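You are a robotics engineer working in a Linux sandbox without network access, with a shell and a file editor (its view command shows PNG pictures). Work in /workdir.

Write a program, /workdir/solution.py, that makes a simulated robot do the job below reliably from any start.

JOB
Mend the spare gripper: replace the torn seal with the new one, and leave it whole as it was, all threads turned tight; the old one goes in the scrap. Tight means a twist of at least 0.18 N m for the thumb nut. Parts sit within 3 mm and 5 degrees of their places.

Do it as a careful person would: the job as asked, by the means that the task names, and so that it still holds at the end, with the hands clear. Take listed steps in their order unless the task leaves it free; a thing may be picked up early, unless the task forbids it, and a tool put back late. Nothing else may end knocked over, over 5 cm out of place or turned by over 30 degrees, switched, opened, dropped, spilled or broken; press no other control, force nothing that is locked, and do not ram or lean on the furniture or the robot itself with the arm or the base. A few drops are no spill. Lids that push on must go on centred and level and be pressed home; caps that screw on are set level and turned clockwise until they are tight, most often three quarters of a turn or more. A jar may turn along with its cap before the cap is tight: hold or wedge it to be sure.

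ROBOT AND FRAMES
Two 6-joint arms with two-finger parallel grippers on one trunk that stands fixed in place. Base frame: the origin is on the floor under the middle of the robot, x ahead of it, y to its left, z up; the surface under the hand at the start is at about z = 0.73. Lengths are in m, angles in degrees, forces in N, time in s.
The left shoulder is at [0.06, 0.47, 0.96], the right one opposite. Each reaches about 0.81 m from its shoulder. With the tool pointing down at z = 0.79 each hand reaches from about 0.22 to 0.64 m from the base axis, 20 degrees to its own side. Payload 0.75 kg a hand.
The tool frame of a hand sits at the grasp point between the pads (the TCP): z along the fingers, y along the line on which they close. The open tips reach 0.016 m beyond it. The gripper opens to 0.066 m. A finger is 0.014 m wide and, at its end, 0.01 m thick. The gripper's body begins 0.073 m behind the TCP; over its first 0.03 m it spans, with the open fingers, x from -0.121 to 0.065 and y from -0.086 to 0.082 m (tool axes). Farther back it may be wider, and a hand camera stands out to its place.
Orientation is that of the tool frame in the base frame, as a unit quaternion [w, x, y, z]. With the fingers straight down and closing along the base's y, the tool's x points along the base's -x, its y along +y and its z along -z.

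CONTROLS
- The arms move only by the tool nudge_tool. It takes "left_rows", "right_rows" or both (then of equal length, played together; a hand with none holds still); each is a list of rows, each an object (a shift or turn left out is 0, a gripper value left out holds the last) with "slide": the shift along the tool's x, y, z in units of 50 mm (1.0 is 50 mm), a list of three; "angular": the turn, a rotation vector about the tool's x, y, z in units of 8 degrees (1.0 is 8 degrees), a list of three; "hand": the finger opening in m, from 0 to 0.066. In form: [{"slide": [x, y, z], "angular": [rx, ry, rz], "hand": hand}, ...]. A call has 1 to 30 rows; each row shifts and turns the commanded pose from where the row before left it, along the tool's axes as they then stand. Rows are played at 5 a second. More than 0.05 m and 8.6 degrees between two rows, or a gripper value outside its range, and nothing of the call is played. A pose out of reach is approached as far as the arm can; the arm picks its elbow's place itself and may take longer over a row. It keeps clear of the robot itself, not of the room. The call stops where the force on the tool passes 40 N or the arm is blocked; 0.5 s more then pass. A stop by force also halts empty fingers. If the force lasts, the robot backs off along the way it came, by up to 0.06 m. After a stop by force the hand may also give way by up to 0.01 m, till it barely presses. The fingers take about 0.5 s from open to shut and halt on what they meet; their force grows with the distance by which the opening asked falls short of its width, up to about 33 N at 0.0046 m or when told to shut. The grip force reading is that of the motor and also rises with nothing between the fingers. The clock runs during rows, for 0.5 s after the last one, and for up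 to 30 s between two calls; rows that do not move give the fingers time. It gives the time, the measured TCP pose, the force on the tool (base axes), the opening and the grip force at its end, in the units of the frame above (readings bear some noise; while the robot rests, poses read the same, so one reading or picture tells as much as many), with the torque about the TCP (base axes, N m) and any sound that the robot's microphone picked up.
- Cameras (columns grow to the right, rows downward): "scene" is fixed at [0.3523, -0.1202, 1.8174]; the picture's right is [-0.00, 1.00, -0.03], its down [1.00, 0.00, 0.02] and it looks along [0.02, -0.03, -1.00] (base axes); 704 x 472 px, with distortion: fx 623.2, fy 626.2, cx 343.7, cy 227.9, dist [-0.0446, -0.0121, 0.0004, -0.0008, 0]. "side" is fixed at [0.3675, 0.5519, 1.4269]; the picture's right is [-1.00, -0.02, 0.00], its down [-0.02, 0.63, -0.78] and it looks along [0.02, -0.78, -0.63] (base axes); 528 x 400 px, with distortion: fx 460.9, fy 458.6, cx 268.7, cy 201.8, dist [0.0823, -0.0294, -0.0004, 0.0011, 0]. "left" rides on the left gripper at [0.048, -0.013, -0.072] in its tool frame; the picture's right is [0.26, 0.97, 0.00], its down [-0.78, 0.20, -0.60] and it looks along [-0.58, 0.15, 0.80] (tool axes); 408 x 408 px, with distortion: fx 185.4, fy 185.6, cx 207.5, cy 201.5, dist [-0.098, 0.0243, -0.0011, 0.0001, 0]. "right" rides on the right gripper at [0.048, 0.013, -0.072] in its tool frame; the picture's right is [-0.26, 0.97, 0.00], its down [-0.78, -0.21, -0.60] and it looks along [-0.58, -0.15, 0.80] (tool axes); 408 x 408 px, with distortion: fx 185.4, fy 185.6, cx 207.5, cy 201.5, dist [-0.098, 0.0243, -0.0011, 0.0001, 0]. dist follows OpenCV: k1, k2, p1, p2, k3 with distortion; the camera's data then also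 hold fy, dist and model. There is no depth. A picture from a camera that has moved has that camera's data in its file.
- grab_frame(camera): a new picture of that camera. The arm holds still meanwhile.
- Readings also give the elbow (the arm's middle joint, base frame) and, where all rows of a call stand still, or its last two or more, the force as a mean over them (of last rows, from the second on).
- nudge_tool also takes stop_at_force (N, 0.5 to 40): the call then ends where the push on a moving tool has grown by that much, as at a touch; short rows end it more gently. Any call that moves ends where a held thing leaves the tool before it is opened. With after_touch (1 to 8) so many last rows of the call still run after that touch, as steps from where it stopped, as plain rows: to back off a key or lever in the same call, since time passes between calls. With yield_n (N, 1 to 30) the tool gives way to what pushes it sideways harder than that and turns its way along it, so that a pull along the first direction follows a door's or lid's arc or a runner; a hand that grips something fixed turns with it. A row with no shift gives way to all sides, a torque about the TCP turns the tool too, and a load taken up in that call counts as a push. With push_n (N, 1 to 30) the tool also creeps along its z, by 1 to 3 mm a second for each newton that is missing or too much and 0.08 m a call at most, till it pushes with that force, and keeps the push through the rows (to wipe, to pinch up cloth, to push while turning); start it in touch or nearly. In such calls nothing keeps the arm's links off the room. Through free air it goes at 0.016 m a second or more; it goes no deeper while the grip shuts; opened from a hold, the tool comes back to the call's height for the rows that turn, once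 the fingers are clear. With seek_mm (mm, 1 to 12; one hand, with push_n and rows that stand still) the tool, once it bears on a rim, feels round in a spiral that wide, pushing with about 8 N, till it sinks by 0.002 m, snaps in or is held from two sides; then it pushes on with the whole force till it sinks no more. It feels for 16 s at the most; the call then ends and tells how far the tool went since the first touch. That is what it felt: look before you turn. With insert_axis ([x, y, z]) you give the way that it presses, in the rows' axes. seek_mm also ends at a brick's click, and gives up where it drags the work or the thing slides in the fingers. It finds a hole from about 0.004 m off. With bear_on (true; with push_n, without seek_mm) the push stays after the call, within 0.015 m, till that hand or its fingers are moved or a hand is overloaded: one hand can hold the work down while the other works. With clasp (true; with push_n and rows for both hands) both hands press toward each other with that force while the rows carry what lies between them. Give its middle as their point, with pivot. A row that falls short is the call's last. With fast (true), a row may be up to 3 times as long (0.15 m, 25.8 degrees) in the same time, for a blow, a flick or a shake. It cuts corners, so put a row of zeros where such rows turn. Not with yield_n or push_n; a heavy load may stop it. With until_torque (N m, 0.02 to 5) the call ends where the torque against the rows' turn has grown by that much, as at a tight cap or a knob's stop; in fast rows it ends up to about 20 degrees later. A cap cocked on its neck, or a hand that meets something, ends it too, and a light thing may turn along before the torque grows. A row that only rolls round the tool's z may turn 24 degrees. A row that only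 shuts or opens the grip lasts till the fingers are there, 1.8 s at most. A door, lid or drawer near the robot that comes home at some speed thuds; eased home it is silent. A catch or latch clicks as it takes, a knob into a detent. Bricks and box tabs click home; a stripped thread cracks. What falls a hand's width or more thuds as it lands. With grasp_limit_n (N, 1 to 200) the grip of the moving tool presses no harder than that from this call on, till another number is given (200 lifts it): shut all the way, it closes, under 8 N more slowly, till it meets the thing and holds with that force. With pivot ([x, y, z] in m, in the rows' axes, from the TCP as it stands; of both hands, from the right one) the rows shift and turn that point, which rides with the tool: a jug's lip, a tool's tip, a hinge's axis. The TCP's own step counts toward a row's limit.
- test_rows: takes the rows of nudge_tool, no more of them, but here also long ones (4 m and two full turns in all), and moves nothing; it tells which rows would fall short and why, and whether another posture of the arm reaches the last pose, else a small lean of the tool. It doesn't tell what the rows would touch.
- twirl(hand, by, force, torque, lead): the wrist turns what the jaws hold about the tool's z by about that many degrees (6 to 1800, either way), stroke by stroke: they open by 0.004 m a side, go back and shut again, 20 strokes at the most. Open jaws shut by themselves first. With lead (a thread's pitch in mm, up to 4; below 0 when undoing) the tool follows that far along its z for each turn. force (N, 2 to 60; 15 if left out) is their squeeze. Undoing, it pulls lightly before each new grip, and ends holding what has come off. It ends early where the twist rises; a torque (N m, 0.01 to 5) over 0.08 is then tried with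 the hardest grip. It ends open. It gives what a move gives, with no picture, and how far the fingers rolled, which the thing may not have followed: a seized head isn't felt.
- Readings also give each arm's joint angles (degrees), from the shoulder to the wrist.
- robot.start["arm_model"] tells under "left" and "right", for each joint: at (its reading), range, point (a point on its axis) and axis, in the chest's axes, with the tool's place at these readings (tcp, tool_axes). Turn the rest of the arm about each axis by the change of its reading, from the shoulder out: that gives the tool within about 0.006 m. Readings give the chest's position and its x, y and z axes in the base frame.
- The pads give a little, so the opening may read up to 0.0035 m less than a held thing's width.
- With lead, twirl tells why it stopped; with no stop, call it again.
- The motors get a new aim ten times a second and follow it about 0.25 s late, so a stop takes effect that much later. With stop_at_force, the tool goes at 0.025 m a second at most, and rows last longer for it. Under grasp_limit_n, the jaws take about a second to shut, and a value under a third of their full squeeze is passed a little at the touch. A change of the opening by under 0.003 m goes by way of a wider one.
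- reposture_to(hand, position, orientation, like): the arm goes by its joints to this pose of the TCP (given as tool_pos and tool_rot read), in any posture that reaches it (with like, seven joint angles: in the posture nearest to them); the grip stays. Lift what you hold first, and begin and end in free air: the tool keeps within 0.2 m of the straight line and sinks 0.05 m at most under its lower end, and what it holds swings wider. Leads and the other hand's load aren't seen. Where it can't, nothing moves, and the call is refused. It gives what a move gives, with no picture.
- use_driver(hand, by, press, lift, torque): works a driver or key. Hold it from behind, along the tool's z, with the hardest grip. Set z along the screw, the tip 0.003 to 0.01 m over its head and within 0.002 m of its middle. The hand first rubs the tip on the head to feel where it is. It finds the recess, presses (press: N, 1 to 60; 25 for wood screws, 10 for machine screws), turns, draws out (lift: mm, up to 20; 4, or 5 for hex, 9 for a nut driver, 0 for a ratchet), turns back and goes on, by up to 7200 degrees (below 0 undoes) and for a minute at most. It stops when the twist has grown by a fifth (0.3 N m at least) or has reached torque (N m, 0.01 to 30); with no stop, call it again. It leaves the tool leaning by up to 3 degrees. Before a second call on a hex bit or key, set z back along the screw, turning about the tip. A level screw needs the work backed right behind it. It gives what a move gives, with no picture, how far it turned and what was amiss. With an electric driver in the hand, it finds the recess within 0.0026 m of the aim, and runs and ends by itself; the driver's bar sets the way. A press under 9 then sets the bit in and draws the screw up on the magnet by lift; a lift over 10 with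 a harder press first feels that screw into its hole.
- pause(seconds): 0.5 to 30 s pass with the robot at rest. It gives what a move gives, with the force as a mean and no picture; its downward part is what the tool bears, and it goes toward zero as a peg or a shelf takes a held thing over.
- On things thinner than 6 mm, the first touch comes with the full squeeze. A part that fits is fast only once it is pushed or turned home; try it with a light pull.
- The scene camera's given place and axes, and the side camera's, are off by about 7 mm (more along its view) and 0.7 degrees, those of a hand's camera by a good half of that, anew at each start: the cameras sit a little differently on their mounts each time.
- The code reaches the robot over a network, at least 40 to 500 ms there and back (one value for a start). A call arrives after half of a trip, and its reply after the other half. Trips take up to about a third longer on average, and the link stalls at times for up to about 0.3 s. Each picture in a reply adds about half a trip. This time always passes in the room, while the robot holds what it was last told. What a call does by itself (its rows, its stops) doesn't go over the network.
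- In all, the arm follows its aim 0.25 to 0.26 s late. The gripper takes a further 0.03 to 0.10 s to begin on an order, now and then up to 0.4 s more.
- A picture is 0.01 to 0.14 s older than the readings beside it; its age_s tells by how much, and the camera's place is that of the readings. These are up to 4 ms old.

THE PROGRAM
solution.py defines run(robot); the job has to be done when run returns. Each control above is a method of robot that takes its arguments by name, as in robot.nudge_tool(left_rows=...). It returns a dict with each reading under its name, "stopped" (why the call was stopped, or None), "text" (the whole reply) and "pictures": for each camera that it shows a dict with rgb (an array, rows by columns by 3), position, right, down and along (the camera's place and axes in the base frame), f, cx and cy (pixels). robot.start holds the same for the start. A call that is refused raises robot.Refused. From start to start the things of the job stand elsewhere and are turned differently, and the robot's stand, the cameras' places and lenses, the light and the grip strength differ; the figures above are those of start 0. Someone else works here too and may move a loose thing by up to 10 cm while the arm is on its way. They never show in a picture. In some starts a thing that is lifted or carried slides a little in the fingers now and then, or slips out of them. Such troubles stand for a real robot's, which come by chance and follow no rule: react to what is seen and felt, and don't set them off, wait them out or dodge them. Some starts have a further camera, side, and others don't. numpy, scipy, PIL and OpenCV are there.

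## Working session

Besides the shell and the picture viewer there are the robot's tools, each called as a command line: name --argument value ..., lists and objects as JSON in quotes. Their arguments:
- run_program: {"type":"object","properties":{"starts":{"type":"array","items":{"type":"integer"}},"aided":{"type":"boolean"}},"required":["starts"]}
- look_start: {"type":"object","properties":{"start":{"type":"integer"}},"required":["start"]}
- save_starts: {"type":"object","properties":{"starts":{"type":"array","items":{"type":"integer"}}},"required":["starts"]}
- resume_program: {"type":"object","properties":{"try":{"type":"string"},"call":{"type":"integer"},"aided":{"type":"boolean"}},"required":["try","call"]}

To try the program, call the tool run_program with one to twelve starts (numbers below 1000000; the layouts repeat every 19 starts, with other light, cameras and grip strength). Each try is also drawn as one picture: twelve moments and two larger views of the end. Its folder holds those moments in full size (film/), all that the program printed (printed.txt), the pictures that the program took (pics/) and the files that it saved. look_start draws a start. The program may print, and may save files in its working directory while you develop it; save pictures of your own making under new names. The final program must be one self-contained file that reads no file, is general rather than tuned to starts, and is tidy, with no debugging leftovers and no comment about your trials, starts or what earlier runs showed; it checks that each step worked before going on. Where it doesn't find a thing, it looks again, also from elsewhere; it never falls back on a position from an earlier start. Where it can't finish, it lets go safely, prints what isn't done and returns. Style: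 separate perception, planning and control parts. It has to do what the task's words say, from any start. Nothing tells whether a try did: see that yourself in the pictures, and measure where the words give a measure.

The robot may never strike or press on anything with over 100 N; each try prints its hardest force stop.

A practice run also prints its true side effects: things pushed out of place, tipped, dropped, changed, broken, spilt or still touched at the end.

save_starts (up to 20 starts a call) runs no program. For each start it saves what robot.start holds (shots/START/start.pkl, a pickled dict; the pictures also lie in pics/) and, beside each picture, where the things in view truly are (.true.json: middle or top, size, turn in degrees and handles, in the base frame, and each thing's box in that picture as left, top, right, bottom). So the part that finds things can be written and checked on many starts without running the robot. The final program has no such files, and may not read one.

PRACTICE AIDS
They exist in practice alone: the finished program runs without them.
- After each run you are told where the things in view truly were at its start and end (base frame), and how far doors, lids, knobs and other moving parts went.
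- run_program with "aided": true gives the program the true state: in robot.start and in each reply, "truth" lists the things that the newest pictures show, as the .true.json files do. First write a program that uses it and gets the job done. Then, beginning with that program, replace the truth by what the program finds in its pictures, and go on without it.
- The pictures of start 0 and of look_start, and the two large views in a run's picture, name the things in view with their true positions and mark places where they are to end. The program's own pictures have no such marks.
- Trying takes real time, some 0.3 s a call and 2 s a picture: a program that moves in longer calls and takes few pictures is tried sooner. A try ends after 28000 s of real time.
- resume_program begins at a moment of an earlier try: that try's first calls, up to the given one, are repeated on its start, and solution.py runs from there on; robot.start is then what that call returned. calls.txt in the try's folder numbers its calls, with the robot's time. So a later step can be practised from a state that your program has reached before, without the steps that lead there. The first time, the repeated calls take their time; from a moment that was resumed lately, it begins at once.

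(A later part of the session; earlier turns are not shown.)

```bash
cd /workdir && sed -n 1,75p src/f_rake.py; grep -n "def push" -A30 src/h_skills.py; python3 -m pyflakes --version 2>/dev/null; cp solution.py tmp/solution_dev46.py; ./build.sh final; cp solution.py tmp/solution_046.py; rm -rf tmp/src_046; cp -r src tmp/src_046; ./build.sh
```

```text
# ----------------------------------------------------------------------------
# Planning: pushing a thing out of a nook in which the hand cannot take it
# ----------------------------------------------------------------------------

RAKE_GRASPS = [Grasp(mm(0, -7, 68), (side, 0, 0), DOWN, 0, 6 * MM, 0, 19.5 * MM, 0, False) for side in (1, -1)]
PRONGS, RUN_UP, STEP_IN = 12 * MM, 9 * MM, 45 * MM       # the jaws' opening; the ways to the thing and down behind it
SLIDES = np.arange(0.015, 0.26, 0.015)


def attitudes(leans, stride):
    """Turns of the tool that lean it so far any way round, at yaws a stride apart; each with its lean."""
    return [(lean, turn(*lean * DEG * rot((0, 0, bearing * DEG))[:, 0]) @ turn(z=yaw * DEG) @ FLIP)
            for lean in leans for bearing in range(0, 360 if lean else 1, 45) for yaw in range(0, 360, stride)]


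STANCES = sorted(((0.004 * lean + 0.04 * abs(stance[0, 1]) + 10 * abs(aside) + 12 * height, stance, aside, height)
                  for lean, stance in attitudes((0, 10, 20, 32), 90) for aside in mm(0, 8, -8)
                  for height in mm(4.5, 8.5, 35)), key=lambda stance: stance[0])


class Pusher:
    """An arm's bare jaws or, with the plan that takes it by its tip, a loose finger that reaches deeper."""

    def __init__(self, arm, rake=None):
        self.arm, self.rake, self.cost = arm, rake, 0.3 if rake else 0.0
        self.opening = None if rake else PRONGS
        self.points = hand_points(rake.hold.grasp.width if rake else PRONGS)
        if rake:
            self.points = np.r_[self.points, apply(rake.hold.T, thing_points(FINGER))]

    def fits(self, T, terrain):
        return terrain.room(T, self.points) > 0 and strain(self.arm, T) < 0.1

    def gets_away(self, T, terrain):
        above = backed(T, STEP_IN)
        return (terrain.clearance(above, self.points) > 0 and strain(self.arm, above) < 0.1 and
                self.fits(backed(T, STEP_IN / 2), terrain) and forearm_clear(self.arm, T, terrain))

    def starts(self, points, way, terrain):
        """Poses of the tool with which it stands right behind the points, as (cost, pose), the cheapest first."""
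        lowest = points[:, 2].min()
        ground = lowest if lowest > terrain.level + BODY_UNDER else terrain.level
        frame = upright((*points.mean(0)[:2], ground), np.arctan2(way[1], way[0]))
        rear, top = apply(inv(frame), points)[:, 0].min(), points[:, 2].max() - ground
        for cost, stance, aside, height in STANCES:
            turned = apply(stance, self.points)
            above = turned[:, 2] - turned[:, 2].min()
            pushing = above < top - height
            if height < top - 4 * MM and np.all(self.points[pushing, 2] > WRIST[:, 2].max()):
                T = frame @ shift(rear - RUN_UP - turned[pushing, 0].max(), aside - turned[above < 6 * MM, 1].mean(),
                                  height - turned[:, 2].min()) @ stance
                if self.fits(T, terrain) and self.gets_away(T, terrain):
                    yield self.cost + cost, T


class Claw(Pusher):
    """An arm's shut jaws, whose tips bear on a slot or a hole of a slab at this place to drag it off a wall."""

    def __init__(self, arm, place, terrain):
        super().__init__(arm)
        self.cost, self.opening, self.points, self.poses = 0.1, 0.0, hand_points(0), []
        for lean, stance in attitudes((0, 12, 22, 32, 42, 50), 30):
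            tips = apply(stance, self.points)
            tips = tips[tips[:, 2] < tips[:, 2].min() + 4 * MM]
            for along in (SLOT_Y, -SLOT_Y, STUD_Y, -STUD_Y):
                T = shift(*apply(place, (0, along, 7.5 * MM)) - (*tips.mean(0)[:2], tips[:, 2].min())) @ stance
                if self.fits(T, terrain) and self.gets_away(T, terrain):
                    self.poses.append((self.cost + 0.003 * lean + abs(along), T))

    def starts(self, points, way, terrain):
        return sorted(self.poses, key=lambda start: start[0])


202:    def push(self, thing, pusher, start, end):
203-        """Pushes or drags a thing along, with the jaws or with a finger that is then put back."""
204-        arm, rake = pusher.arm, pusher.rake
205-        if rake:
206-            planned = rake.hold.T[:3, 3]
207-            self.take(rake)
208-        thing.tried.append(start)
209-        self.travel(arm, backed(start, STEP_IN), pusher.opening)
210-        view, before = arm.look(), self.bench.where(thing)
211-        self.confirm(view, thing)
212-        start, end = (shift(*(self.bench.where(thing) - before)[:2, 3]) @ T for T in (start, end))
213-        if rake:
214-            self.eyes.check_hold(view)
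215-            start, end = (T @ shift(*planned - rake.hold.T[:3, 3]) for T in (start, end))
216-        stroke = end[:3, 3] - start[:3, 3]
217-        stopped = arm.glide((start, GENTLE), free=False)
218-        if not stopped:
219-            tip = rake.hold.T[:3, 3] if rake else (0, 0, TIP_REACH)
220-            arm.settle(start, tip, across=2 * MM, spin=3 * DEG, tries=2, free=False)
221-            self.bench.lose(thing, self.bench.where(thing)[:3, 3] + stroke)
222-            stopped = arm.glide((end, GENTLE), free=False)
223-        here = arm.tool if stopped else end
224-        clear = here if stopped else shift(*-RUN_UP * unit(stroke)) @ end
225-        if arm.glide((clear, GENTLE), (backed(here, STEP_IN), CAREFUL), free=False) or stopped:
226-            raise Trouble(f"the {thing.name} cannot be pushed that way")
227-        if rake:
228-            self.set_down(arm, rake.goal)
229-
230-    def regrip(self, arm, nut, roll):
231-        """Opens the jaws a little, rolls the wrist back and takes the nut again."""
232-        arm.relax(NUT_CLEAR)
```

run_program --starts '[138,139,140,141,142,143,144,145,146,147,148,149]'

```text
start 138: the program ran to its end; ended at 1056 s after 402 calls; force stops 0; side effects: none; picture: runs/047_start138/film.png
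truly, at the start (base frame, m): seal middle [0.558, 0.114, 0.749], turned -92.0 degrees; cover plate middle [0.414, -0.13, 0.856], turned -90.0 degrees; thumb nut middle [0.414, -0.067, 0.869], turned -90.0 degrees; gripper finger middle [0.414, -0.107, 0.901], turned -90.0 degrees; thumb nut middle [0.414, -0.193, 0.869], turned -90.0 degrees; gripper finger middle [0.414, -0.153, 0.901], turned 90.0 degrees; torn seal middle [0.414, -0.13, 0.847], turned -90.0 degrees; scrap top [0.504, -0.4, 0.733], turned -90.0 degrees; seal block middle [0.558, 0.114, 0.737], turned -92.0 degrees
truly, at the end (base frame, m): seal middle [0.414, -0.131, 0.847], turned -90.0 degrees; cover plate middle [0.414, -0.131, 0.856], turned -90.0 degrees; thumb nut middle [0.414, -0.067, 0.869], turned -112.0 degrees; gripper finger middle [0.414, -0.107, 0.901], turned -89.0 degrees; thumb nut middle [0.414, -0.193, 0.869], turned -66.0 degrees; gripper finger middle [0.414, -0.153, 0.901], turned 91.0 degrees; torn seal middle [0.511, -0.398, 0.739], turned -91.0 degrees; scrap top [0.507, -0.399, 0.733], turned -90.0 degrees; garnish board middle [0.349, 0.445, 0.803], turned 0.0 degrees; board block middle [0.349, 0.49, 0.743], turned -90.0 degrees; beaker middle [0.514, 0.445, 0.771], turned 90.0 degrees; scrap tray middle [0.507, -0.399, 0.745], turned -90.0 degrees; beaker middle [0.514, 0.545, 0.771], turned 90.0 degrees

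start 139: the program ran to its end; ended at 944 s after 414 calls; force stops 0; side effects: none; picture: runs/047_start139/film.png
truly, at the start (base frame, m): seal middle [0.378, 0.046, 0.749], turned -55.0 degrees; cover plate middle [0.414, -0.13, 0.856], turned -90.0 degrees; thumb nut middle [0.414, -0.067, 0.869], turned -90.0 degrees; gripper finger middle [0.414, -0.107, 0.901], turned -90.0 degrees; thumb nut middle [0.414, -0.193, 0.869], turned -90.0 degrees; gripper finger middle [0.414, -0.153, 0.901], turned 90.0 degrees; torn seal middle [0.414, -0.13, 0.847], turned -90.0 degrees; scrap top [0.504, -0.4, 0.733], turned -90.0 degrees; seal block middle [0.378, 0.046, 0.737], turned -55.0 degrees; scrap tray middle [0.504, -0.4, 0.745], turned -90.0 degrees
truly, at the end (base frame, m): seal middle [0.414, -0.131, 0.847], turned -90.0 degrees; cover plate middle [0.413, -0.131, 0.856], turned -90.0 degrees; thumb nut middle [0.414, -0.067, 0.869], turned -111.0 degrees; gripper finger middle [0.414, -0.107, 0.901], turned -90.0 degrees; thumb nut middle [0.414, -0.193, 0.869], turned -48.0 degrees; gripper finger middle [0.414, -0.153, 0.901], turned 90.0 degrees; torn seal middle [0.509, -0.399, 0.739], turned -90.0 degrees; scrap top [0.513, -0.4, 0.733], turned -90.0 degrees; garnish board middle [0.349, 0.445, 0.803], turned 0.0 degrees; garnish board middle [0.349, 0.49, 0.803], turned 0.0 degrees; garnish board middle [0.349, 0.535, 0.803], turned 0.0 degrees; board block middle [0.349, 0.49, 0.743], turned -90.0 degrees; beaker middle [0.514, 0.445, 0.771], turned 90.0 degrees; scrap tray middle [0.513, -0.4, 0.745], turned -90.0 degrees; beaker middle [0.514, 0.545, 0.771], turned 90.0 degrees; seal block middle [0.379, 0.046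, 0.737], turned -55.0 degrees
trying again: the cover plate is not where it was

start 140: the program ran to its end; ended at 998 s after 396 calls; force stops 0; side effects: none; picture: runs/047_start140/film.png
truly, at the start (base frame, m): seal middle [0.496, 0.031, 0.749], turned -80.0 degrees; cover plate middle [0.364, -0.13, 0.856], turned -90.0 degrees; thumb nut middle [0.364, -0.067, 0.869], turned -90.0 degrees; gripper finger middle [0.364, -0.107, 0.901], turned -90.0 degrees; thumb nut middle [0.364, -0.193, 0.869], turned -90.0 degrees; gripper finger middle [0.364, -0.153, 0.901], turned 90.0 degrees; torn seal middle [0.364, -0.13, 0.847], turned -90.0 degrees; scrap top [0.454, -0.4, 0.733], turned -90.0 degrees; seal block middle [0.496, 0.031, 0.737], turned -80.0 degrees; scrap tray middle [0.454, -0.4, 0.745], turned -90.0 degrees; leaflet middle [0.663, -0.054, 0.863], turned -91.0 degrees
truly, at the end (base frame, m): seal middle [0.363, -0.131, 0.847], turned -90.0 degrees; cover plate middle [0.363, -0.131, 0.856], turned -90.0 degrees; thumb nut middle [0.364, -0.067, 0.869], turned -82.0 degrees; gripper finger middle [0.364, -0.107, 0.901], turned -90.0 degrees; thumb nut middle [0.364, -0.193, 0.869], turned -95.0 degrees; gripper finger middle [0.364, -0.153, 0.901], turned 90.0 degrees; torn seal middle [0.457, -0.401, 0.739], turned -91.0 degrees; scrap top [0.46, -0.399, 0.733], turned -90.0 degrees; garnish board middle [0.299, 0.445, 0.803], turned 0.0 degrees; beaker middle [0.464, 0.445, 0.771], turned 90.0 degrees; board block middle [0.299, 0.49, 0.743], turned -90.0 degrees; scrap tray middle [0.46, -0.399, 0.745], turned -90.0 degrees; beaker middle [0.464, 0.545, 0.771], turned 90.0 degrees

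start 141: the program ran to its end; ended at 975 s after 411 calls; force stops 0; side effects: none; picture: runs/047_start141/film.png
truly, at the start (base frame, m): seal middle [0.448, 0.038, 0.749], turned -63.0 degrees; cover plate middle [0.414, -0.13, 0.856], turned -90.0 degrees; thumb nut middle [0.414, -0.067, 0.869], turned -90.0 degrees; gripper finger middle [0.414, -0.107, 0.901], turned -90.0 degrees; thumb nut middle [0.414, -0.193, 0.869], turned -90.0 degrees; gripper finger middle [0.414, -0.153, 0.901], turned 90.0 degrees; torn seal middle [0.414, -0.13, 0.847], turned -90.0 degrees; scrap top [0.389, -0.281, 0.733], turned -21.0 degrees; seal block middle [0.448, 0.038, 0.737], turned -63.0 degrees; leaflet middle [0.673, -0.024, 0.863], turned -95.0 degrees; scrap tray middle [0.389, -0.281, 0.745], turned -21.0 degrees
truly, at the end (base frame, m): seal middle [0.413, -0.13, 0.847], turned -90.0 degrees; cover plate middle [0.413, -0.131, 0.856], turned -90.0 degrees; thumb nut middle [0.414, -0.067, 0.869], turned 49.0 degrees; gripper finger middle [0.414, -0.107, 0.901], turned -89.0 degrees; thumb nut middle [0.414, -0.193, 0.869], turned 37.0 degrees; gripper finger middle [0.414, -0.153, 0.901], turned 91.0 degrees; torn seal middle [0.39, -0.278, 0.739], turned -23.0 degrees; scrap top [0.393, -0.282, 0.733], turned -17.0 degrees; garnish board middle [0.349, 0.445, 0.803], turned 0.0 degrees; scrap tray middle [0.393, -0.282, 0.745], turned -17.0 degrees; board block middle [0.349, 0.49, 0.743], turned -90.0 degrees

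start 142: the program ran to its end; ended at 1029 s after 399 calls; force stops 0; side effects: none; picture: runs/047_start142/film.png
truly, at the start (base frame, m): seal middle [0.362, 0.076, 0.749], turned -78.0 degrees; cover plate middle [0.414, -0.13, 0.856], turned -90.0 degrees; thumb nut middle [0.414, -0.067, 0.869], turned -90.0 degrees; gripper finger middle [0.414, -0.107, 0.901], turned -90.0 degrees; thumb nut middle [0.414, -0.193, 0.869], turned -90.0 degrees; gripper finger middle [0.414, -0.153, 0.901], turned 90.0 degrees; torn seal middle [0.414, -0.13, 0.847], turned -90.0 degrees; scrap top [0.504, -0.4, 0.733], turned -90.0 degrees; seal block middle [0.362, 0.076, 0.737], turned -78.0 degrees; scrap tray middle [0.504, -0.4, 0.745], turned -90.0 degrees; leaflet middle [0.668, -0.014, 0.863], turned -93.0 degrees; garnish board middle [0.349, 0.445, 0.803], turned 0.0 degrees
truly, at the end (base frame, m): seal middle [0.413, -0.13, 0.847], turned -90.0 degrees; cover plate middle [0.414, -0.13, 0.856], turned -90.0 degrees; thumb nut middle [0.414, -0.067, 0.869], turned -62.0 degrees; gripper finger middle [0.414, -0.107, 0.901], turned -90.0 degrees; thumb nut middle [0.414, -0.193, 0.869], turned 44.0 degrees; gripper finger middle [0.414, -0.153, 0.901], turned 90.0 degrees; torn seal middle [0.503, -0.401, 0.739], turned -89.0 degrees; scrap top [0.498, -0.4, 0.733], turned -90.0 degrees; garnish board middle [0.349, 0.445, 0.803], turned 0.0 degrees; garnish board middle [0.349, 0.49, 0.803], turned 0.0 degrees; garnish board middle [0.349, 0.535, 0.803], turned 0.0 degrees; board block middle [0.349, 0.49, 0.743], turned -90.0 degrees; beaker middle [0.514, 0.445, 0.771], turned 90.0 degrees; scrap tray middle [0.498, -0.4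, 0.745], turned -90.0 degrees; beaker middle [0.514, 0.545, 0.771], turned 90.0 degrees; seal block middle [0.361, 0.075, 0.737], turned -78.0 degrees
trying again: the thumb nut slipped out of the jaws

start 143: the program ran to its end; ended at 934 s after 391 calls; force stops 0; side effects: none; picture: runs/047_start143/film.png
truly, at the start (base frame, m): seal middle [0.369, 0.078, 0.749], turned -100.0 degrees; cover plate middle [0.364, -0.13, 0.856], turned -90.0 degrees; thumb nut middle [0.364, -0.067, 0.869], turned -90.0 degrees; gripper finger middle [0.364, -0.107, 0.901], turned -90.0 degrees; thumb nut middle [0.364, -0.193, 0.869], turned -90.0 degrees; gripper finger middle [0.364, -0.153, 0.901], turned 90.0 degrees; torn seal middle [0.364, -0.13, 0.847], turned -90.0 degrees; scrap top [0.454, -0.4, 0.733], turned -90.0 degrees; seal block middle [0.369, 0.078, 0.737], turned -100.0 degrees; scrap tray middle [0.454, -0.4, 0.745], turned -90.0 degrees; leaflet middle [0.638, -0.074, 0.863], turned -87.0 degrees
truly, at the end (base frame, m): seal middle [0.364, -0.13, 0.847], turned -90.0 degrees; cover plate middle [0.363, -0.131, 0.856], turned -90.0 degrees; thumb nut middle [0.364, -0.067, 0.869], turned -83.0 degrees; gripper finger middle [0.364, -0.107, 0.901], turned -89.0 degrees; thumb nut middle [0.364, -0.193, 0.869], turned -118.0 degrees; gripper finger middle [0.364, -0.153, 0.901], turned 91.0 degrees; torn seal middle [0.461, -0.399, 0.739], turned -90.0 degrees; scrap top [0.458, -0.4, 0.733], turned -90.0 degrees; garnish board middle [0.299, 0.445, 0.803], turned 0.0 degrees; beaker middle [0.464, 0.445, 0.771], turned 90.0 degrees; board block middle [0.299, 0.49, 0.743], turned -90.0 degrees; scrap tray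 middle [0.458, -0.4, 0.745], turned -90.0 degrees; seal block middle [0.368, 0.078, 0.737], turned -100.0 degrees

start 144: the program ran to its end; ended at 953 s after 394 calls; force stops 0; side effects: none; picture: runs/047_start144/film.png
truly, at the start (base frame, m): seal middle [0.324, 0.02, 0.749], turned -110.0 degrees; cover plate middle [0.364, -0.13, 0.856], turned -90.0 degrees; thumb nut middle [0.364, -0.067, 0.869], turned -90.0 degrees; gripper finger middle [0.364, -0.107, 0.901], turned -90.0 degrees; thumb nut middle [0.364, -0.193, 0.869], turned -90.0 degrees; gripper finger middle [0.364, -0.153, 0.901], turned 90.0 degrees; torn seal middle [0.364, -0.13, 0.847], turned -90.0 degrees; scrap top [0.454, -0.4, 0.733], turned -90.0 degrees; seal block middle [0.324, 0.02, 0.737], turned -110.0 degrees; leaflet middle [0.636, -0.017, 0.863], turned -83.0 degrees; scrap tray middle [0.454, -0.4, 0.745], turned -90.0 degrees
truly, at the end (base frame, m): seal middle [0.364, -0.13, 0.847], turned -90.0 degrees; cover plate middle [0.363, -0.131, 0.856], turned -90.0 degrees; thumb nut middle [0.364, -0.067, 0.869], turned -91.0 degrees; gripper finger middle [0.364, -0.107, 0.901], turned -90.0 degrees; thumb nut middle [0.364, -0.193, 0.869], turned -69.0 degrees; gripper finger middle [0.364, -0.153, 0.901], turned 90.0 degrees; torn seal middle [0.459, -0.399, 0.739], turned -90.0 degrees; scrap top [0.464, -0.399, 0.733], turned -90.0 degrees; beaker middle [0.464, 0.445, 0.771], turned 90.0 degrees; scrap tray middle [0.464, -0.399, 0.745], turned -90.0 degrees

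start 145: the program ran to its end; ended at 1013 s after 400 calls; force stops 0; side effects: none; picture: runs/047_start145/film.png
truly, at the start (base frame, m): seal middle [0.354, 0.119, 0.749], turned -78.0 degrees; cover plate middle [0.364, -0.13, 0.856], turned -90.0 degrees; thumb nut middle [0.364, -0.067, 0.869], turned -90.0 degrees; gripper finger middle [0.364, -0.107, 0.901], turned -90.0 degrees; thumb nut middle [0.364, -0.193, 0.869], turned -90.0 degrees; gripper finger middle [0.364, -0.153, 0.901], turned 90.0 degrees; torn seal middle [0.364, -0.13, 0.847], turned -90.0 degrees; scrap top [0.454, -0.4, 0.733], turned -90.0 degrees; seal block middle [0.354, 0.119, 0.737], turned -78.0 degrees; scrap tray middle [0.454, -0.4, 0.745], turned -90.0 degrees; leaflet middle [0.645, -0.199, 0.863], turned -87.0 degrees
truly, at the end (base frame, m): seal middle [0.364, -0.129, 0.847], turned -90.0 degrees; cover plate middle [0.363, -0.129, 0.856], turned -90.0 degrees; thumb nut middle [0.364, -0.067, 0.869], turned -126.0 degrees; gripper finger middle [0.364, -0.107, 0.901], turned -90.0 degrees; thumb nut middle [0.364, -0.193, 0.869], turned -139.0 degrees; gripper finger middle [0.364, -0.153, 0.901], turned 90.0 degrees; torn seal middle [0.459, -0.401, 0.739], turned -91.0 degrees; scrap top [0.457, -0.4, 0.733], turned -90.0 degrees; garnish board middle [0.299, 0.445, 0.803], turned 0.0 degrees; beaker middle [0.464, 0.445, 0.771], turned 90.0 degrees; board block middle [0.299, 0.49, 0.743], turned -90.0 degrees; scrap tray middle [0.457, -0.4, 0.745], turned -90.0 degrees; beaker middle [0.464, 0.545, 0.771], turned 90.0 degrees; seal block middle [0.355, 0.119, 0.737], turned -78.0 degrees; leaflet middle [0.645, -0.199, 0.863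], turned -87.0 degrees

start 146: the program ran to its end; ended at 1029 s after 405 calls; force stops 0; side effects: none; picture: runs/047_start146/film.png
truly, at the start (base frame, m): seal middle [0.469, 0.1, 0.749], turned -60.0 degrees; cover plate middle [0.414, -0.13, 0.856], turned -90.0 degrees; thumb nut middle [0.414, -0.067, 0.869], turned -90.0 degrees; gripper finger middle [0.414, -0.107, 0.901], turned -90.0 degrees; thumb nut middle [0.414, -0.193, 0.869], turned -90.0 degrees; gripper finger middle [0.414, -0.153, 0.901], turned 90.0 degrees; torn seal middle [0.414, -0.13, 0.847], turned -90.0 degrees; scrap top [0.504, -0.4, 0.733], turned -90.0 degrees; seal block middle [0.469, 0.1, 0.737], turned -60.0 degrees; scrap tray middle [0.504, -0.4, 0.745], turned -90.0 degrees
truly, at the end (base frame, m): seal middle [0.413, -0.13, 0.847], turned -90.0 degrees; cover plate middle [0.414, -0.13, 0.856], turned -90.0 degrees; thumb nut middle [0.414, -0.067, 0.869], turned -33.0 degrees; gripper finger middle [0.414, -0.107, 0.901], turned -90.0 degrees; thumb nut middle [0.414, -0.193, 0.869], turned -61.0 degrees; gripper finger middle [0.414, -0.153, 0.901], turned 90.0 degrees; torn seal middle [0.508, -0.397, 0.739], turned -90.0 degrees; scrap top [0.511, -0.4, 0.733], turned -90.0 degrees; garnish board middle [0.349, 0.445, 0.803], turned 0.0 degrees; garnish board middle [0.349, 0.49, 0.803], turned 0.0 degrees; garnish board middle [0.349, 0.535, 0.803], turned 0.0 degrees; board block middle [0.349, 0.49, 0.743], turned -90.0 degrees; beaker middle [0.514, 0.445, 0.771], turned 90.0 degrees; scrap tray middle [0.511, -0.4, 0.745], turned -90.0 degrees; beaker middle [0.514, 0.545, 0.771], turned 90.0 degrees; seal block middle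 [0.469, 0.1, 0.737], turned -60.0 degrees

start 147: the program ran to its end; ended at 1044 s after 402 calls; force stops 0; side effects: none; picture: runs/047_start147/film.png
truly, at the start (base frame, m): seal middle [0.372, 0.09, 0.749], turned -115.0 degrees; cover plate middle [0.414, -0.13, 0.856], turned -90.0 degrees; thumb nut middle [0.414, -0.067, 0.869], turned -90.0 degrees; gripper finger middle [0.414, -0.107, 0.901], turned -90.0 degrees; thumb nut middle [0.414, -0.193, 0.869], turned -90.0 degrees; gripper finger middle [0.414, -0.153, 0.901], turned 90.0 degrees; torn seal middle [0.414, -0.13, 0.847], turned -90.0 degrees; scrap top [0.504, -0.4, 0.733], turned -90.0 degrees; seal block middle [0.372, 0.09, 0.737], turned -115.0 degrees; scrap tray middle [0.504, -0.4, 0.745], turned -90.0 degrees; leaflet middle [0.708, -0.166, 0.863], turned -86.0 degrees
truly, at the end (base frame, m): seal middle [0.413, -0.131, 0.847], turned -90.0 degrees; cover plate middle [0.415, -0.129, 0.856], turned -90.0 degrees; thumb nut middle [0.414, -0.067, 0.869], turned -85.0 degrees; gripper finger middle [0.414, -0.107, 0.901], turned -89.0 degrees; thumb nut middle [0.414, -0.193, 0.869], turned -136.0 degrees; gripper finger middle [0.414, -0.153, 0.901], turned 90.0 degrees; torn seal middle [0.504, -0.4, 0.739], turned -90.0 degrees; scrap top [0.51, -0.4, 0.733], turned -90.0 degrees; garnish board middle [0.349, 0.445, 0.803], turned 0.0 degrees; garnish board middle [0.349, 0.49, 0.803], turned 0.0 degrees; garnish board middle [0.349, 0.535, 0.803], turned 0.0 degrees; board block middle [0.349, 0.49, 0.743], turned -90.0 degrees; beaker middle [0.514, 0.445, 0.771], turned 90.0 degrees; scrap tray middle [0.51, -0.4, 0.745], turned -90.0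 degrees; beaker middle [0.514, 0.545, 0.771], turned 90.0 degrees; seal block middle [0.373, 0.09, 0.737], turned -115.0 degrees
trying again: the thumb nut is not where it was

start 148: the program ran to its end; ended at 1038 s after 426 calls; force stops 1, the hardest at 40 N; side effects: none; picture: runs/047_start148/film.png
truly, at the start (base frame, m): seal middle [0.373, 0.084, 0.749], turned -66.0 degrees; cover plate middle [0.414, -0.13, 0.856], turned -90.0 degrees; thumb nut middle [0.414, -0.067, 0.869], turned -90.0 degrees; gripper finger middle [0.414, -0.107, 0.901], turned -90.0 degrees; thumb nut middle [0.414, -0.193, 0.869], turned -90.0 degrees; gripper finger middle [0.414, -0.153, 0.901], turned 90.0 degrees; torn seal middle [0.414, -0.13, 0.847], turned -90.0 degrees; scrap top [0.504, -0.4, 0.733], turned -90.0 degrees; seal block middle [0.373, 0.084, 0.737], turned -66.0 degrees; scrap tray middle [0.504, -0.4, 0.745], turned -90.0 degrees; leaflet middle [0.682, -0.028, 0.863], turned -92.0 degrees
truly, at the end (base frame, m): seal middle [0.413, -0.129, 0.847], turned -90.0 degrees; cover plate middle [0.414, -0.131, 0.856], turned -90.0 degrees; thumb nut middle [0.414, -0.067, 0.869], turned -28.0 degrees; gripper finger middle [0.414, -0.107, 0.901], turned -90.0 degrees; thumb nut middle [0.414, -0.193, 0.869], turned 52.0 degrees; gripper finger middle [0.414, -0.153, 0.901], turned 90.0 degrees; torn seal middle [0.505, -0.401, 0.739], turned -90.0 degrees; scrap top [0.503, -0.399, 0.733], turned -90.0 degrees; garnish board middle [0.349, 0.445, 0.803], turned 0.0 degrees; garnish board middle [0.349, 0.49, 0.803], turned 0.0 degrees; garnish board middle [0.349, 0.535, 0.803], turned 0.0 degrees; beaker middle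 [0.514, 0.445, 0.771], turned 90.0 degrees; scrap tray middle [0.503, -0.399, 0.745], turned -90.0 degrees; beaker middle [0.514, 0.545, 0.771], turned 90.0 degrees; seal block middle [0.373, 0.084, 0.737], turned -66.0 degrees

start 149: the program ran to its end; ended at 1086 s after 405 calls; force stops 0; side effects: none; picture: runs/047_start149/film.png
truly, at the start (base frame, m): seal middle [0.509, 0.111, 0.749], turned -89.0 degrees; cover plate middle [0.414, -0.13, 0.856], turned -90.0 degrees; thumb nut middle [0.414, -0.067, 0.869], turned -90.0 degrees; gripper finger middle [0.414, -0.107, 0.901], turned -90.0 degrees; thumb nut middle [0.414, -0.193, 0.869], turned -90.0 degrees; gripper finger middle [0.414, -0.153, 0.901], turned 90.0 degrees; torn seal middle [0.414, -0.13, 0.847], turned -90.0 degrees; scrap top [0.504, -0.4, 0.733], turned -90.0 degrees; seal block middle [0.509, 0.111, 0.737], turned -89.0 degrees; scrap tray middle [0.504, -0.4, 0.745], turned -90.0 degrees; leaflet middle [0.716, -0.101, 0.863], turned -87.0 degrees
truly, at the end (base frame, m): seal middle [0.414, -0.131, 0.847], turned -90.0 degrees; cover plate middle [0.414, -0.13, 0.856], turned -90.0 degrees; thumb nut middle [0.414, -0.067, 0.869], turned -104.0 degrees; gripper finger middle [0.414, -0.107, 0.901], turned -90.0 degrees; thumb nut middle [0.414, -0.193, 0.869], turned -56.0 degrees; gripper finger middle [0.414, -0.153, 0.901], turned 90.0 degrees; torn seal middle [0.504, -0.399, 0.739], turned -90.0 degrees; scrap top [0.507, -0.399, 0.733], turned -90.0 degrees; garnish board middle [0.349, 0.445, 0.803], turned 0.0 degrees; garnish board middle [0.349, 0.49, 0.803], turned 0.0 degrees; garnish board middle [0.349, 0.535, 0.803],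 turned 0.0 degrees; board block middle [0.349, 0.49, 0.743], turned -90.0 degrees; beaker middle [0.514, 0.445, 0.771], turned 90.0 degrees; scrap tray middle [0.507, -0.399, 0.745], turned -90.0 degrees; beaker middle [0.514, 0.545, 0.771], turned 90.0 degrees; seal block middle [0.51, 0.111, 0.737], turned -89.0 degrees
trying again: the new seal lies otherwise than planned
```

```bash
cd /workdir && cat build.sh && grep -B3 "force on the tool" runs/047_start148/dev.txt | cut -c1-400 | head -40
```

```text
#!/bin/bash
# usage: build.sh main.py [...]  (dev)   |  build.sh final
cd /workdir
if [ "$1" = final ]; then cat src/[a-z]_*.py > solution.py; else cat src/[a-z]_*.py devlog.py "$@" > solution.py; fi
python3 -m py_compile solution.py
 136  338   sink -8.0 tool (415.5 -192.2 160.1 yaw -167 lean 2) part  F [ 2.   1.4 -1.2] w 24.6
 138  346   went right (278.4 -410.7 28.5 yaw 30 lean 0) miss [-1.61 -0.68 -0.84] F [-0.2  0.  -1.5]
 140  351   let go (282.9 -409.2 -1.0 yaw 120 tilt 1) F [-3.3 -2.6 15.4]
 141  352   ! stopped in row 1 (right hand): the force on the tool passed its limit at 40 N (the readings are from after the stop); the commanded pose is now the measured one None
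```

```bash
cd /workdir && ls src tmp | head -100 && wc -l src/* && diff -r src tmp/src_046 && echo same
```

```text
src:
a_geometry.py
b_vision.py
c_models.py
d_calibration.py
d_world.py
d_zeyes.py
e_kinematics.py
f_planning.py
f_rake.py
g_arm.py
h_skills.py
z_job.py

tmp:
003_start0.pkl
003_start7.pkl
a.txt
all_scene1.png
all_scene2.png
all_side.png
b.txt
left.png
m.png
m1.png
par.pkl
right.png
s.png
solution_032.py
solution_040.py
solution_046.py
solution_dev46.py
src_032
src_034
src_038
src_040
src_042
src_046
src_before_push
z.png
   116 src/a_geometry.py
   386 src/b_vision.py
   161 src/c_models.py
    94 src/d_calibration.py
   189 src/d_world.py
   258 src/d_zeyes.py
    86 src/e_kinematics.py
   427 src/f_planning.py
   142 src/f_rake.py
   221 src/g_arm.py
   322 src/h_skills.py
   162 src/z_job.py
  2564 total
same
```

```bash
cd /workdir && grep -n "" runs/047_start148/dev.txt | sed -n 1,400p | cut -c1-220 | grep -n -B14 -A14 "force on the tool"
```

```text
85-85: 116  289   roll -310 q5 -154 twist -0.025 (414.8 -192.5 154.5 yaw -168 lean 1) F [ 1.4  3.  -0.3] w 24.8
86-86: 118  292   settle True 1 miss [-0.7 -0.3 1.0 | -0.0 0.0 -0.0]
87-87: 120  297   grip 0.0 tool (414.5 -192.5 153.4 yaw -117 lean 1) part  F [-1.3 -1.8  0.1] w 24.2
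88-88: 121  301   roll -310 q5 -155 twist -0.015 (414.9 -192.5 154.0 yaw -167 lean 1) F [ 0.9 -0.6 -1.8] w 23.8
89-89: 124  308   grip 0.0 tool (415.1 -191.6 154.3 yaw -117 lean 1) part  F [1.3 1.2 0.8] w 24.9
90-90: 125  311   roll -310 q5 -154 twist -0.055 (415.5 -192.3 154.6 yaw -168 lean 1) F [ 1.8 -0.7  0.4] w 24.4
91-91: 128  316   settle False 2 miss [-0.9 -0.6 -1.8 | -0.5 0.4 0.5]
92-92: 130  322   grip 0.0 tool (414.4 -193.5 151.5 yaw -117 lean 1) part  F [ 1.3  1.4 -0.1] w 24.7
93-93: 131  326   roll -310 q5 -155 twist 0.003 (413.8 -192.8 152.2 yaw -167 lean 1) F [-1.8 -2.3 -0.4] w 24.7
94-94: 134  332   grip 0.0 tool (414.3 -192.9 152.6 yaw -117 lean 1) part  F [2.5 2.7 0.3] w 24.6
95-95: 135  336   roll -310 q5 -155 twist 0.019 (413.8 -192.9 152.9 yaw -167 lean 1) F [ 0.   0.4 -0.3] w 24.6
96-96: 136  338   sink -8.0 tool (415.5 -192.2 160.1 yaw -167 lean 2) part  F [ 2.   1.4 -1.2] w 24.6
97-97: 138  346   went right (278.4 -410.7 28.5 yaw 30 lean 0) miss [-1.61 -0.68 -0.84] F [-0.2  0.  -1.5]
98-98: 140  351   let go (282.9 -409.2 -1.0 yaw 120 tilt 1) F [-3.3 -2.6 15.4]
99:99: 141  352   ! stopped in row 1 (right hand): the force on the tool passed its limit at 40 N (the readings are from after the stop); the commanded pose is now the measured one None
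100-100: 142  354   sink -1.5 tool (286.2 -408.6 19.1 yaw 30 lean 2) part  F [1.6 0.5 0.8] w 30.2
101-101: 143  355   grip 34.5 tool (285.7 -408.7 19.0 yaw 30 lean 2) part  F [-1.4 -0.1  1.1] w 34.1
102-102: 145  358   locate p15 thumb nut (282.4 -409.5 -1.4 yaw 0 tilt 0) m0.96/n53 m0.61/n72 [-0.4 -0.3 -0.4 | 0.0 0.0 0.0] 
103-103: 145  358 CHECKPOINT 04
104-104: 145  358 BRING cover plate table
105-105: 145  358  plan right  cost 0.66 from (414.5 -129.3 120.6 yaw -0 tilt 0) tool (414.5 -129.3 133.1 yaw 90 lean 0) to (360.0 -320.0 2.1 yaw 15 tilt 0) tool (360.0 -320.0 14.6 yaw 105 lean 0) 0.2s
106-106: 146  363   went right (412.9 -128.5 173.2 yaw 90 lean 1) miss [-1.57  0.75 -2.37] F [-2.7 -3.2 -1.2]
107-107: 147  363   stand p16 right True m0.93/n443 innov [-0.5 0.1 0.2 | -0.2 -0.0 0.1] 0.1s
108-108: 149  368   settle True 1 miss [0.1 -0.3 -2.0 | 0.4 0.5 -0.5]
109-109: 151  372   grip 0.0 tool (414.4 -129.3 132.3 yaw 90 lean 0) part  F [ 1.3  1.7 -0.3] w 55.3
110-110: 152  377   went right (359.3 -320.7 27.0 yaw 105 lean 0) miss [-0.62 -0.89 -1.15] F [-0.7 -0.7 -2.6]
111-111: 154  382   let go (361.0 -320.8 3.8 yaw 15 tilt 0) F [-3.7 -2.5 15.9]
112-112: 155  383   grip 65.6 tool (363.7 -319.8 16.4 yaw 105 lean 1) part  F [ 0.3 -0.2  9.2] w 65.7
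113-113: 157  386   locate p17 cover plate (360.9 -320.9 -0.5 yaw 15 tilt 0) m1.00/n334 [-0.2 -0.1 -4.3 | 0.0 0.0 0.1] 
```

```bash
cd /workdir && cat src/h_skills.py
```

```text
# ----------------------------------------------------------------------------
# Control: what the hands can do
# ----------------------------------------------------------------------------

CRUISE, CAREFUL, GENTLE = 32 * MM, 9 * MM, 5 * MM       # the tool's way in one row
SAG = 9 * MM                                             # how far a held thing may slide or droop on its way
PRESS = 3 * MM                                           # how far a thing is aimed beyond where it comes to rest
BORNE = 9                                                # N from below, beyond which it surely has
STROKE, NUT_CLEAR = 155 * DEG, 34 * MM                   # half a stroke of the wrist; the jaws' opening between strokes
NUT_GRIP = 23 * MM                                       # the tool over a nut's seat, with its tips clear of the plate
SNUG, FIRM, TIGHT = 0.12, 0.23, 0.31                     # N m beyond the wrist's own friction


class Hands:
    """Looks, takes, carries, fits and screws, with one hand over the bench at a time."""

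    def __init__(self, bench, arms):
        self.bench, self.arms, self.eyes = bench, arms, Eyes(bench)
        self.headroom = 18 * MM

    def travel(self, arm, goal, opening=None):
        """Sends the other hand home and goes to a pose."""
        for other in self.arms:
            if other is not arm:
                self.go_home(other)
        self.cross(arm, goal, opening)

    def cross(self, arm, goal, opening=None):
        """Goes to a pose over whatever is in the way."""
        points = loaded_points(arm, max(arm.width, opening or 0))
        rise, *way = route(arm, goal, Terrain(self.bench), points, self.headroom + (SAG if arm.held else 0))
        if arm.glide((rise, CAREFUL), *((T, CRUISE) for T in way), (goal, CAREFUL), opening=opening):
            self.headroom += 15 * MM
            self.bench.shun(goal[:3, 3])
            raise Trouble(f"the {arm.side} hand met something on its way")

    def go_home(self, arm):
        if np.linalg.norm(arm.tool[:3, 3] - home_of(arm)[:3, 3]) > 40 * MM:
            self.cross(arm, home_of(arm))

    def look_at(self, arm, target, height, yaw=0.0):
        """A view of a point from that high over the table, or None if the arm cannot get one."""
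        T = viewpoint(arm, target, height, Terrain(self.bench), yaw)
        if T is None:
            return None
        self.travel(arm, T, None if arm.held else OPEN)
        return arm.look()

    def look_past(self, arm, T):
        """A view from beside a pose, so that the held thing does not hide what is under it."""
        self.travel(arm, min((T @ shift(y=side * 60 * MM) for side in (1, -1)), key=lambda T: T[0, 3]))
        return arm.look()

    def find(self, thing):
        """Looks for a thing round where it was last seen, from one place after another; after several sightings
        that came to nothing, from other places first."""
        looks = search_pattern(thing.last_seen, self.bench.stand[:3, 3])
        first = 2 * max(len(thing.tried) - 2, 0) % len(looks)
        for target, height, yaw, radius in looks[first:] + looks[:first]:
            arm = min([arm for arm in self.arms if arm.held] or self.arms,
                      key=lambda arm: np.linalg.norm(target - arm.linkage.shoulder) + 0.1 * self.arms.index(arm))
            view = self.look_at(arm, target, height, yaw * DEG)
            if view is None:
                continue
            self.eyes.sight_tray(view)
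            for leaning in (False, True)[len(thing.tried) > 1:]:
                T = self.eyes.search(view, thing, target, radius, leaning)
                if T is not None:
                    return self.bench.note(thing, T)
        raise Missing(f"the {thing.name} cannot be found")

    def confirm(self, view, thing):
        if not self.eyes.verify(view, thing):
            raise Trouble(f"the {thing.name} is not where it was")

    def reach(self, plan):
        """Brings the open jaws round a thing; returns the tool's aim."""
        arm, hold, thing = plan.arm, plan.hold, plan.hold.thing
        thing.tried.append(plan.tool)
        self.travel(arm, backed(plan.tool, hover_height(hold)), hold.grasp.opening)
        view = arm.look()
        if not thing.seated:
            self.eyes.sight_tray(view)
        self.confirm(view, thing)
        T = adjusted(self.bench, plan)
        if T is None:
            raise Trouble(f"the {thing.name} lies otherwise than planned")
        above = backed(T, hover_height(hold) - 22 * MM)
        arm.glide((above, CAREFUL))
        arm.settle(above, across=1.8 * MM, height=5 * MM, spin=2 * DEG)
        stopped = arm.glide((T, CAREFUL), free=False)
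        if not stopped:
            arm.settle(T, across=2 * MM, height=1.2 * MM, spin=3 * DEG, tries=2, free=False)
        if stopped or gap(arm.tool, T)[2] > 6.5 * MM:
            raise Trouble(f"the jaws met something on their way to the {thing.name}")
        return T

    def take(self, plan):
        arm, hold, thing = plan.arm, plan.hold, plan.hold.thing
        T = self.reach(plan)
        if thing.kind is NUT and thing.seated:
            resting = self.unscrew(arm, thing)
            hold.T = shift(z=resting[2, 3] - self.bench.where(thing)[2, 3] - hold.T[2, 3]) @ hold.T
        elif abs(arm.grip(0) - hold.grasp.width) < 3 * MM:
            hold.T = shift(*gap(arm.tool, T)[:3] * (1, 0, 1)) @ hold.T
        else:
            raise Trouble(f"the jaws did not close well on the {thing.name}")
        arm.held, thing.tried = hold, []
        self.bench.lose(thing, arm.tool[:3, 3])
        move = way_out(arm, self.bench)
        if move is not None:
            raised = shift(z=7 * MM) @ arm.tool
            arm.glide((raised, GENTLE), (move @ raised, GENTLE), free=False)

    def let_go(self, arm):
        """Opens the jaws without first easing off, backs away and looks at what was left there; returns that view."""
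        hold, thing = arm.held, arm.held.thing
        self.bench.note(thing, tidied(thing.kind, arm.tool @ hold.T))
        arm.held = None
        arm.grip(hold.grasp.release)
        arm.glide((backed(arm.tool, hover_height(hold)), CAREFUL))
        view = arm.look()
        self.confirm(view, thing)
        return view

    def set_down(self, arm, goal):
        T = goal @ inv(arm.held.T)
        self.travel(arm, shift(z=14 * MM) @ T)
        for height in (PRESS / 2, -PRESS):
            if arm.glide((shift(z=height) @ T, GENTLE), free=False) or arm.force[2] > BORNE:
                break
        return self.let_go(arm)

    def scrap(self, arm, goal):
        """Lays the held thing into the tray, after a look past it to see that the tray is still there."""
        bench, hold = self.bench, arm.held
        view = self.look_past(arm, shift(z=70 * MM) @ goal @ inv(hold.T))
        self.eyes.check_hold(view)
        if not self.eyes.verify(view, bench.tray):
            self.find(bench.tray)
        goal, _ = best_goal(arm, hold, arm.tool, tray_goals(bench), Terrain(bench))
        if goal is None:
            raise Trouble(f"the {hold.thing.name} cannot go into the tray as it is held")
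        self.confirm(self.set_down(arm, goal), bench.tray)

    def fit(self, arm, goal):
        """Threads the held part on to its posts or studs and lets it go on its seat. It aims a little short, since
        bearing down stretches the arm."""
        hold, bench, thing = arm.held, self.bench, arm.held.thing
        seat = min((bench.seat_of(thing) @ alike for alike in thing.kind.alike),
                   key=lambda T: np.linalg.norm(gap(bench.stand @ T, goal)))
        gates = {NUT: [STUD_TOP + MM], FINGER: [POST_TOP]}.get(thing.kind, [POST_TOP, STUD_TOP])
        back = unit((arm.linkage.shoulder - goal[:3, 3]) * (1, 1, 0))

        def tool_at(height, short=MM):
            return shift(*short * back) @ bench.stand @ shift(z=height - seat[2, 3]) @ seat @ inv(hold.T)

        def height():
            return (arm.tool @ hold.T)[2, 3] - bench.level

        def passes(gate, short, radii):
            T = arm.lifted(tool_at(gate, short), 3.5 * MM)
            if np.linalg.norm(gap(arm.tool, T)[:3]) > 5 * MM:
                arm.glide((T, GENTLE))
            arm.settle(T, hold.T[:3, 3], across=0.7 * MM, height=2 * MM, spin=0.5 * MM / thing.kind.radius)
            for attempt in range(3):
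                depth = height() - gate + (4 + attempt) * MM
                miss = apply(tool_at(gate, short), hold.T[:3, 3]) - apply(arm.tool, hold.T[:3, 3])
                if attempt:
                    arm.stir(depth, hold.T[:3, 3], miss[:2], radii[attempt])
                else:
                    arm.sink(depth)
                if height() < gate - 2.5 * MM:
                    return True
            return False

        for again, (short, *radii) in enumerate((mm(1, 0, 1.5, 3), mm(2.5, 0, 3, 4.5), mm(0, 0, 3, 6))):
            if again and thing.kind.slab:
                self.eyes.sight_stand(self.look_past(arm, tool_at(gates[0] + 45 * MM)))
            self.travel(arm, tool_at(gates[0] + 22 * MM))
            view = arm.look()
            if not self.eyes.check_hold(view):
                raise Trouble(f"the {thing.name} has shifted in the jaws")
            self.eyes.sight_stand(view)
            if strain(arm, tool_at(seat[2, 3])) == np.inf or tool_at(0)[2, 2] > -np.cos(30 * DEG):
                raise Trouble(f"the {thing.name} sits too crooked in the jaws")
            if all(passes(gate, short, radii) for gate in gates):
                break
        else:
            raise Trouble(f"the {thing.name} does not go on")
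        arm.heard = ""
        if thing.kind is not NUT:
            for beyond in mm(5, 8, 11, 14):
                arm.glide((tool_at(seat[2, 3] - beyond), GENTLE), free=False)
                if clicked(arm) if thing.kind is FINGER else height() < seat[2, 3] + 1.5 * MM:
                    break
        self.let_go(arm)
        thing.fast = thing.seated and (thing.kind is not NUT) and (thing.kind is not FINGER or clicked(arm))

    def push(self, thing, pusher, start, end):
        """Pushes or drags a thing along, with the jaws or with a finger that is then put back."""
        arm, rake = pusher.arm, pusher.rake
        if rake:
            planned = rake.hold.T[:3, 3]
            self.take(rake)
        thing.tried.append(start)
        self.travel(arm, backed(start, STEP_IN), pusher.opening)
        view, before = arm.look(), self.bench.where(thing)
        self.confirm(view, thing)
        start, end = (shift(*(self.bench.where(thing) - before)[:2, 3]) @ T for T in (start, end))
        if rake:
            self.eyes.check_hold(view)
            start, end = (T @ shift(*planned - rake.hold.T[:3, 3]) for T in (start, end))
        stroke = end[:3, 3] - start[:3, 3]
        stopped = arm.glide((start, GENTLE), free=False)
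        if not stopped:
            tip = rake.hold.T[:3, 3] if rake else (0, 0, TIP_REACH)
            arm.settle(start, tip, across=2 * MM, spin=3 * DEG, tries=2, free=False)
            self.bench.lose(thing, self.bench.where(thing)[:3, 3] + stroke)
            stopped = arm.glide((end, GENTLE), free=False)
        here = arm.tool if stopped else end
        clear = here if stopped else shift(*-RUN_UP * unit(stroke)) @ end
        if arm.glide((clear, GENTLE), (backed(here, STEP_IN), CAREFUL), free=False) or stopped:
            raise Trouble(f"the {thing.name} cannot be pushed that way")
        if rake:
            self.set_down(arm, rake.goal)

    def regrip(self, arm, nut, roll):
        """Opens the jaws a little, rolls the wrist back and takes the nut again."""
        arm.relax(NUT_CLEAR)
        T = pose((self.bench.stand @ nut.seat)[:3, 3] + (0, 0, NUT_GRIP), arm.tool[:3, :3])
        arm.settle(T, across=2.5 * MM, height=1.5 * MM, tries=2, free=False)
        arm.roll(roll - arm.q[5])
        if abs(arm.grip(0) - 2 * NUT_RADIUS) > 3.5 * MM:
            raise Trouble("the jaws did not close well on the thumb nut")

    def unscrew(self, arm, nut):
        """Turns a nut back till it follows a light pull; returns the tool's pose from before that pull."""
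        for _ in range(20):
            self.regrip(arm, nut, STROKE)
            arm.roll(-2 * STROKE)
            nut.turned -= STROKE - arm.q[5]
            if nut.turned < -0.05 * NUT_THREAD:
                nut.fast, nut.turned, before = False, 0.0, arm.tool
                arm.sink(-8 * MM)
                if arm.tool[2, 3] - before[2, 3] > 2 * MM:
                    return before
        raise Trouble("a thumb nut does not come off")

    def screw_down(self, arm, nut):
        """Turns a nut on till it is tight and stays so under a new grip, since jaws that rub somewhere feel like a
        tight nut too. One that binds too soon is turned back, to be started anew."""
        idle, bound, tight = [], -np.inf, False
        for count in range(50):
            if not count or tight or arm.q[5] > STROKE - 15 * DEG:
                self.regrip(arm, nut, -STROKE)
            before, again = arm.q[5], nut.turned - bound < 50 * DEG
            angle, rate = (60, 3) if again else (200, 8)
            stopped = arm.roll(min(STROKE - before, angle * DEG), rate * DEG, until_torque=SNUG)
            nut.turned += arm.q[5] - before
            if not stopped:
                idle.append(arm.twist)
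            tight = stopped and self.draws_tight(arm, np.clip(np.median(idle), 0.03, 0.1) if idle else 0.1)
            if tight and again:
                if nut.turned < 0.7 * NUT_THREAD:
                    arm.glide((self.unscrew(arm, nut), GENTLE), free=False)
                return
            bound = nut.turned if tight else bound
        raise Trouble("a thumb nut does not get tight")

    @staticmethod
    def draws_tight(arm, friction):
        """Turns on in small steps; true if the twist grows to the full, or if the jaws slip round at nearly that."""
        peak = 0
        for count in range(20):
            arm.roll(3 * DEG)
            twist = arm.twist - friction
            peak = max(peak, twist)
            if twist > TIGHT or (peak > FIRM and twist < peak - SNUG):
                return True
            if arm.q[5] > STROKE + 8 * DEG or (count > 2 and twist < SNUG / 2):
                break
        return False

    def tighten(self, plan):
        arm, nut = plan.arm, plan.hold.thing
        self.reach(plan)
        self.screw_down(arm, nut)
        arm.relax(NUT_CLEAR)
        arm.glide((backed(arm.tool, hover_height(plan.hold)), CAREFUL))
        if not nut.turned:
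            raise Trouble("a thumb nut did not start straight")
        nut.fast = True
        self.eyes.sight_stand(arm.look())

    def recover(self, trouble):
        """After a step that failed: puts down what is still held and backs away with open jaws."""
        for arm in self.arms:
            hold = arm.held
            if hold and not isinstance(trouble, Slipped):
                arm.relax()
                terrain, kind = Terrain(self.bench), hold.thing.kind
                for rest in kind.rests:
                    goals = table_goals(self.bench, hold.thing, self.arms[0], arm, terrain, rest, arm.tool[:3, 3])
                    goal, _ = best_goal(arm, hold, arm.tool, goals, terrain)
                    if goal is not None:
                        return self.set_down(arm, goal)
                room = terrain.clearance(arm.tool, loaded_points(arm, arm.width))
                arm.glide((shift(z=-max(room, 0)) @ arm.tool, CAREFUL), free=False)
            if hold:
                self.bench.lose(hold.thing, arm.tool[:3, 3])
                arm.held = None
            if Terrain(self.bench).clearance(arm.tool, hand_points(arm.width)) < 15 * MM or hold:
                arm.relax(min(OPEN, max(arm.width, 20 * MM) + 10 * MM))
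                arm.glide((backed(arm.tool, 40 * MM), CAREFUL), free=False)


def clicked(arm):
    """Whether a catch was heard to take, and not to come undone since."""
    return arm.heard.rfind("snap") > arm.heard.rfind("pop")
```

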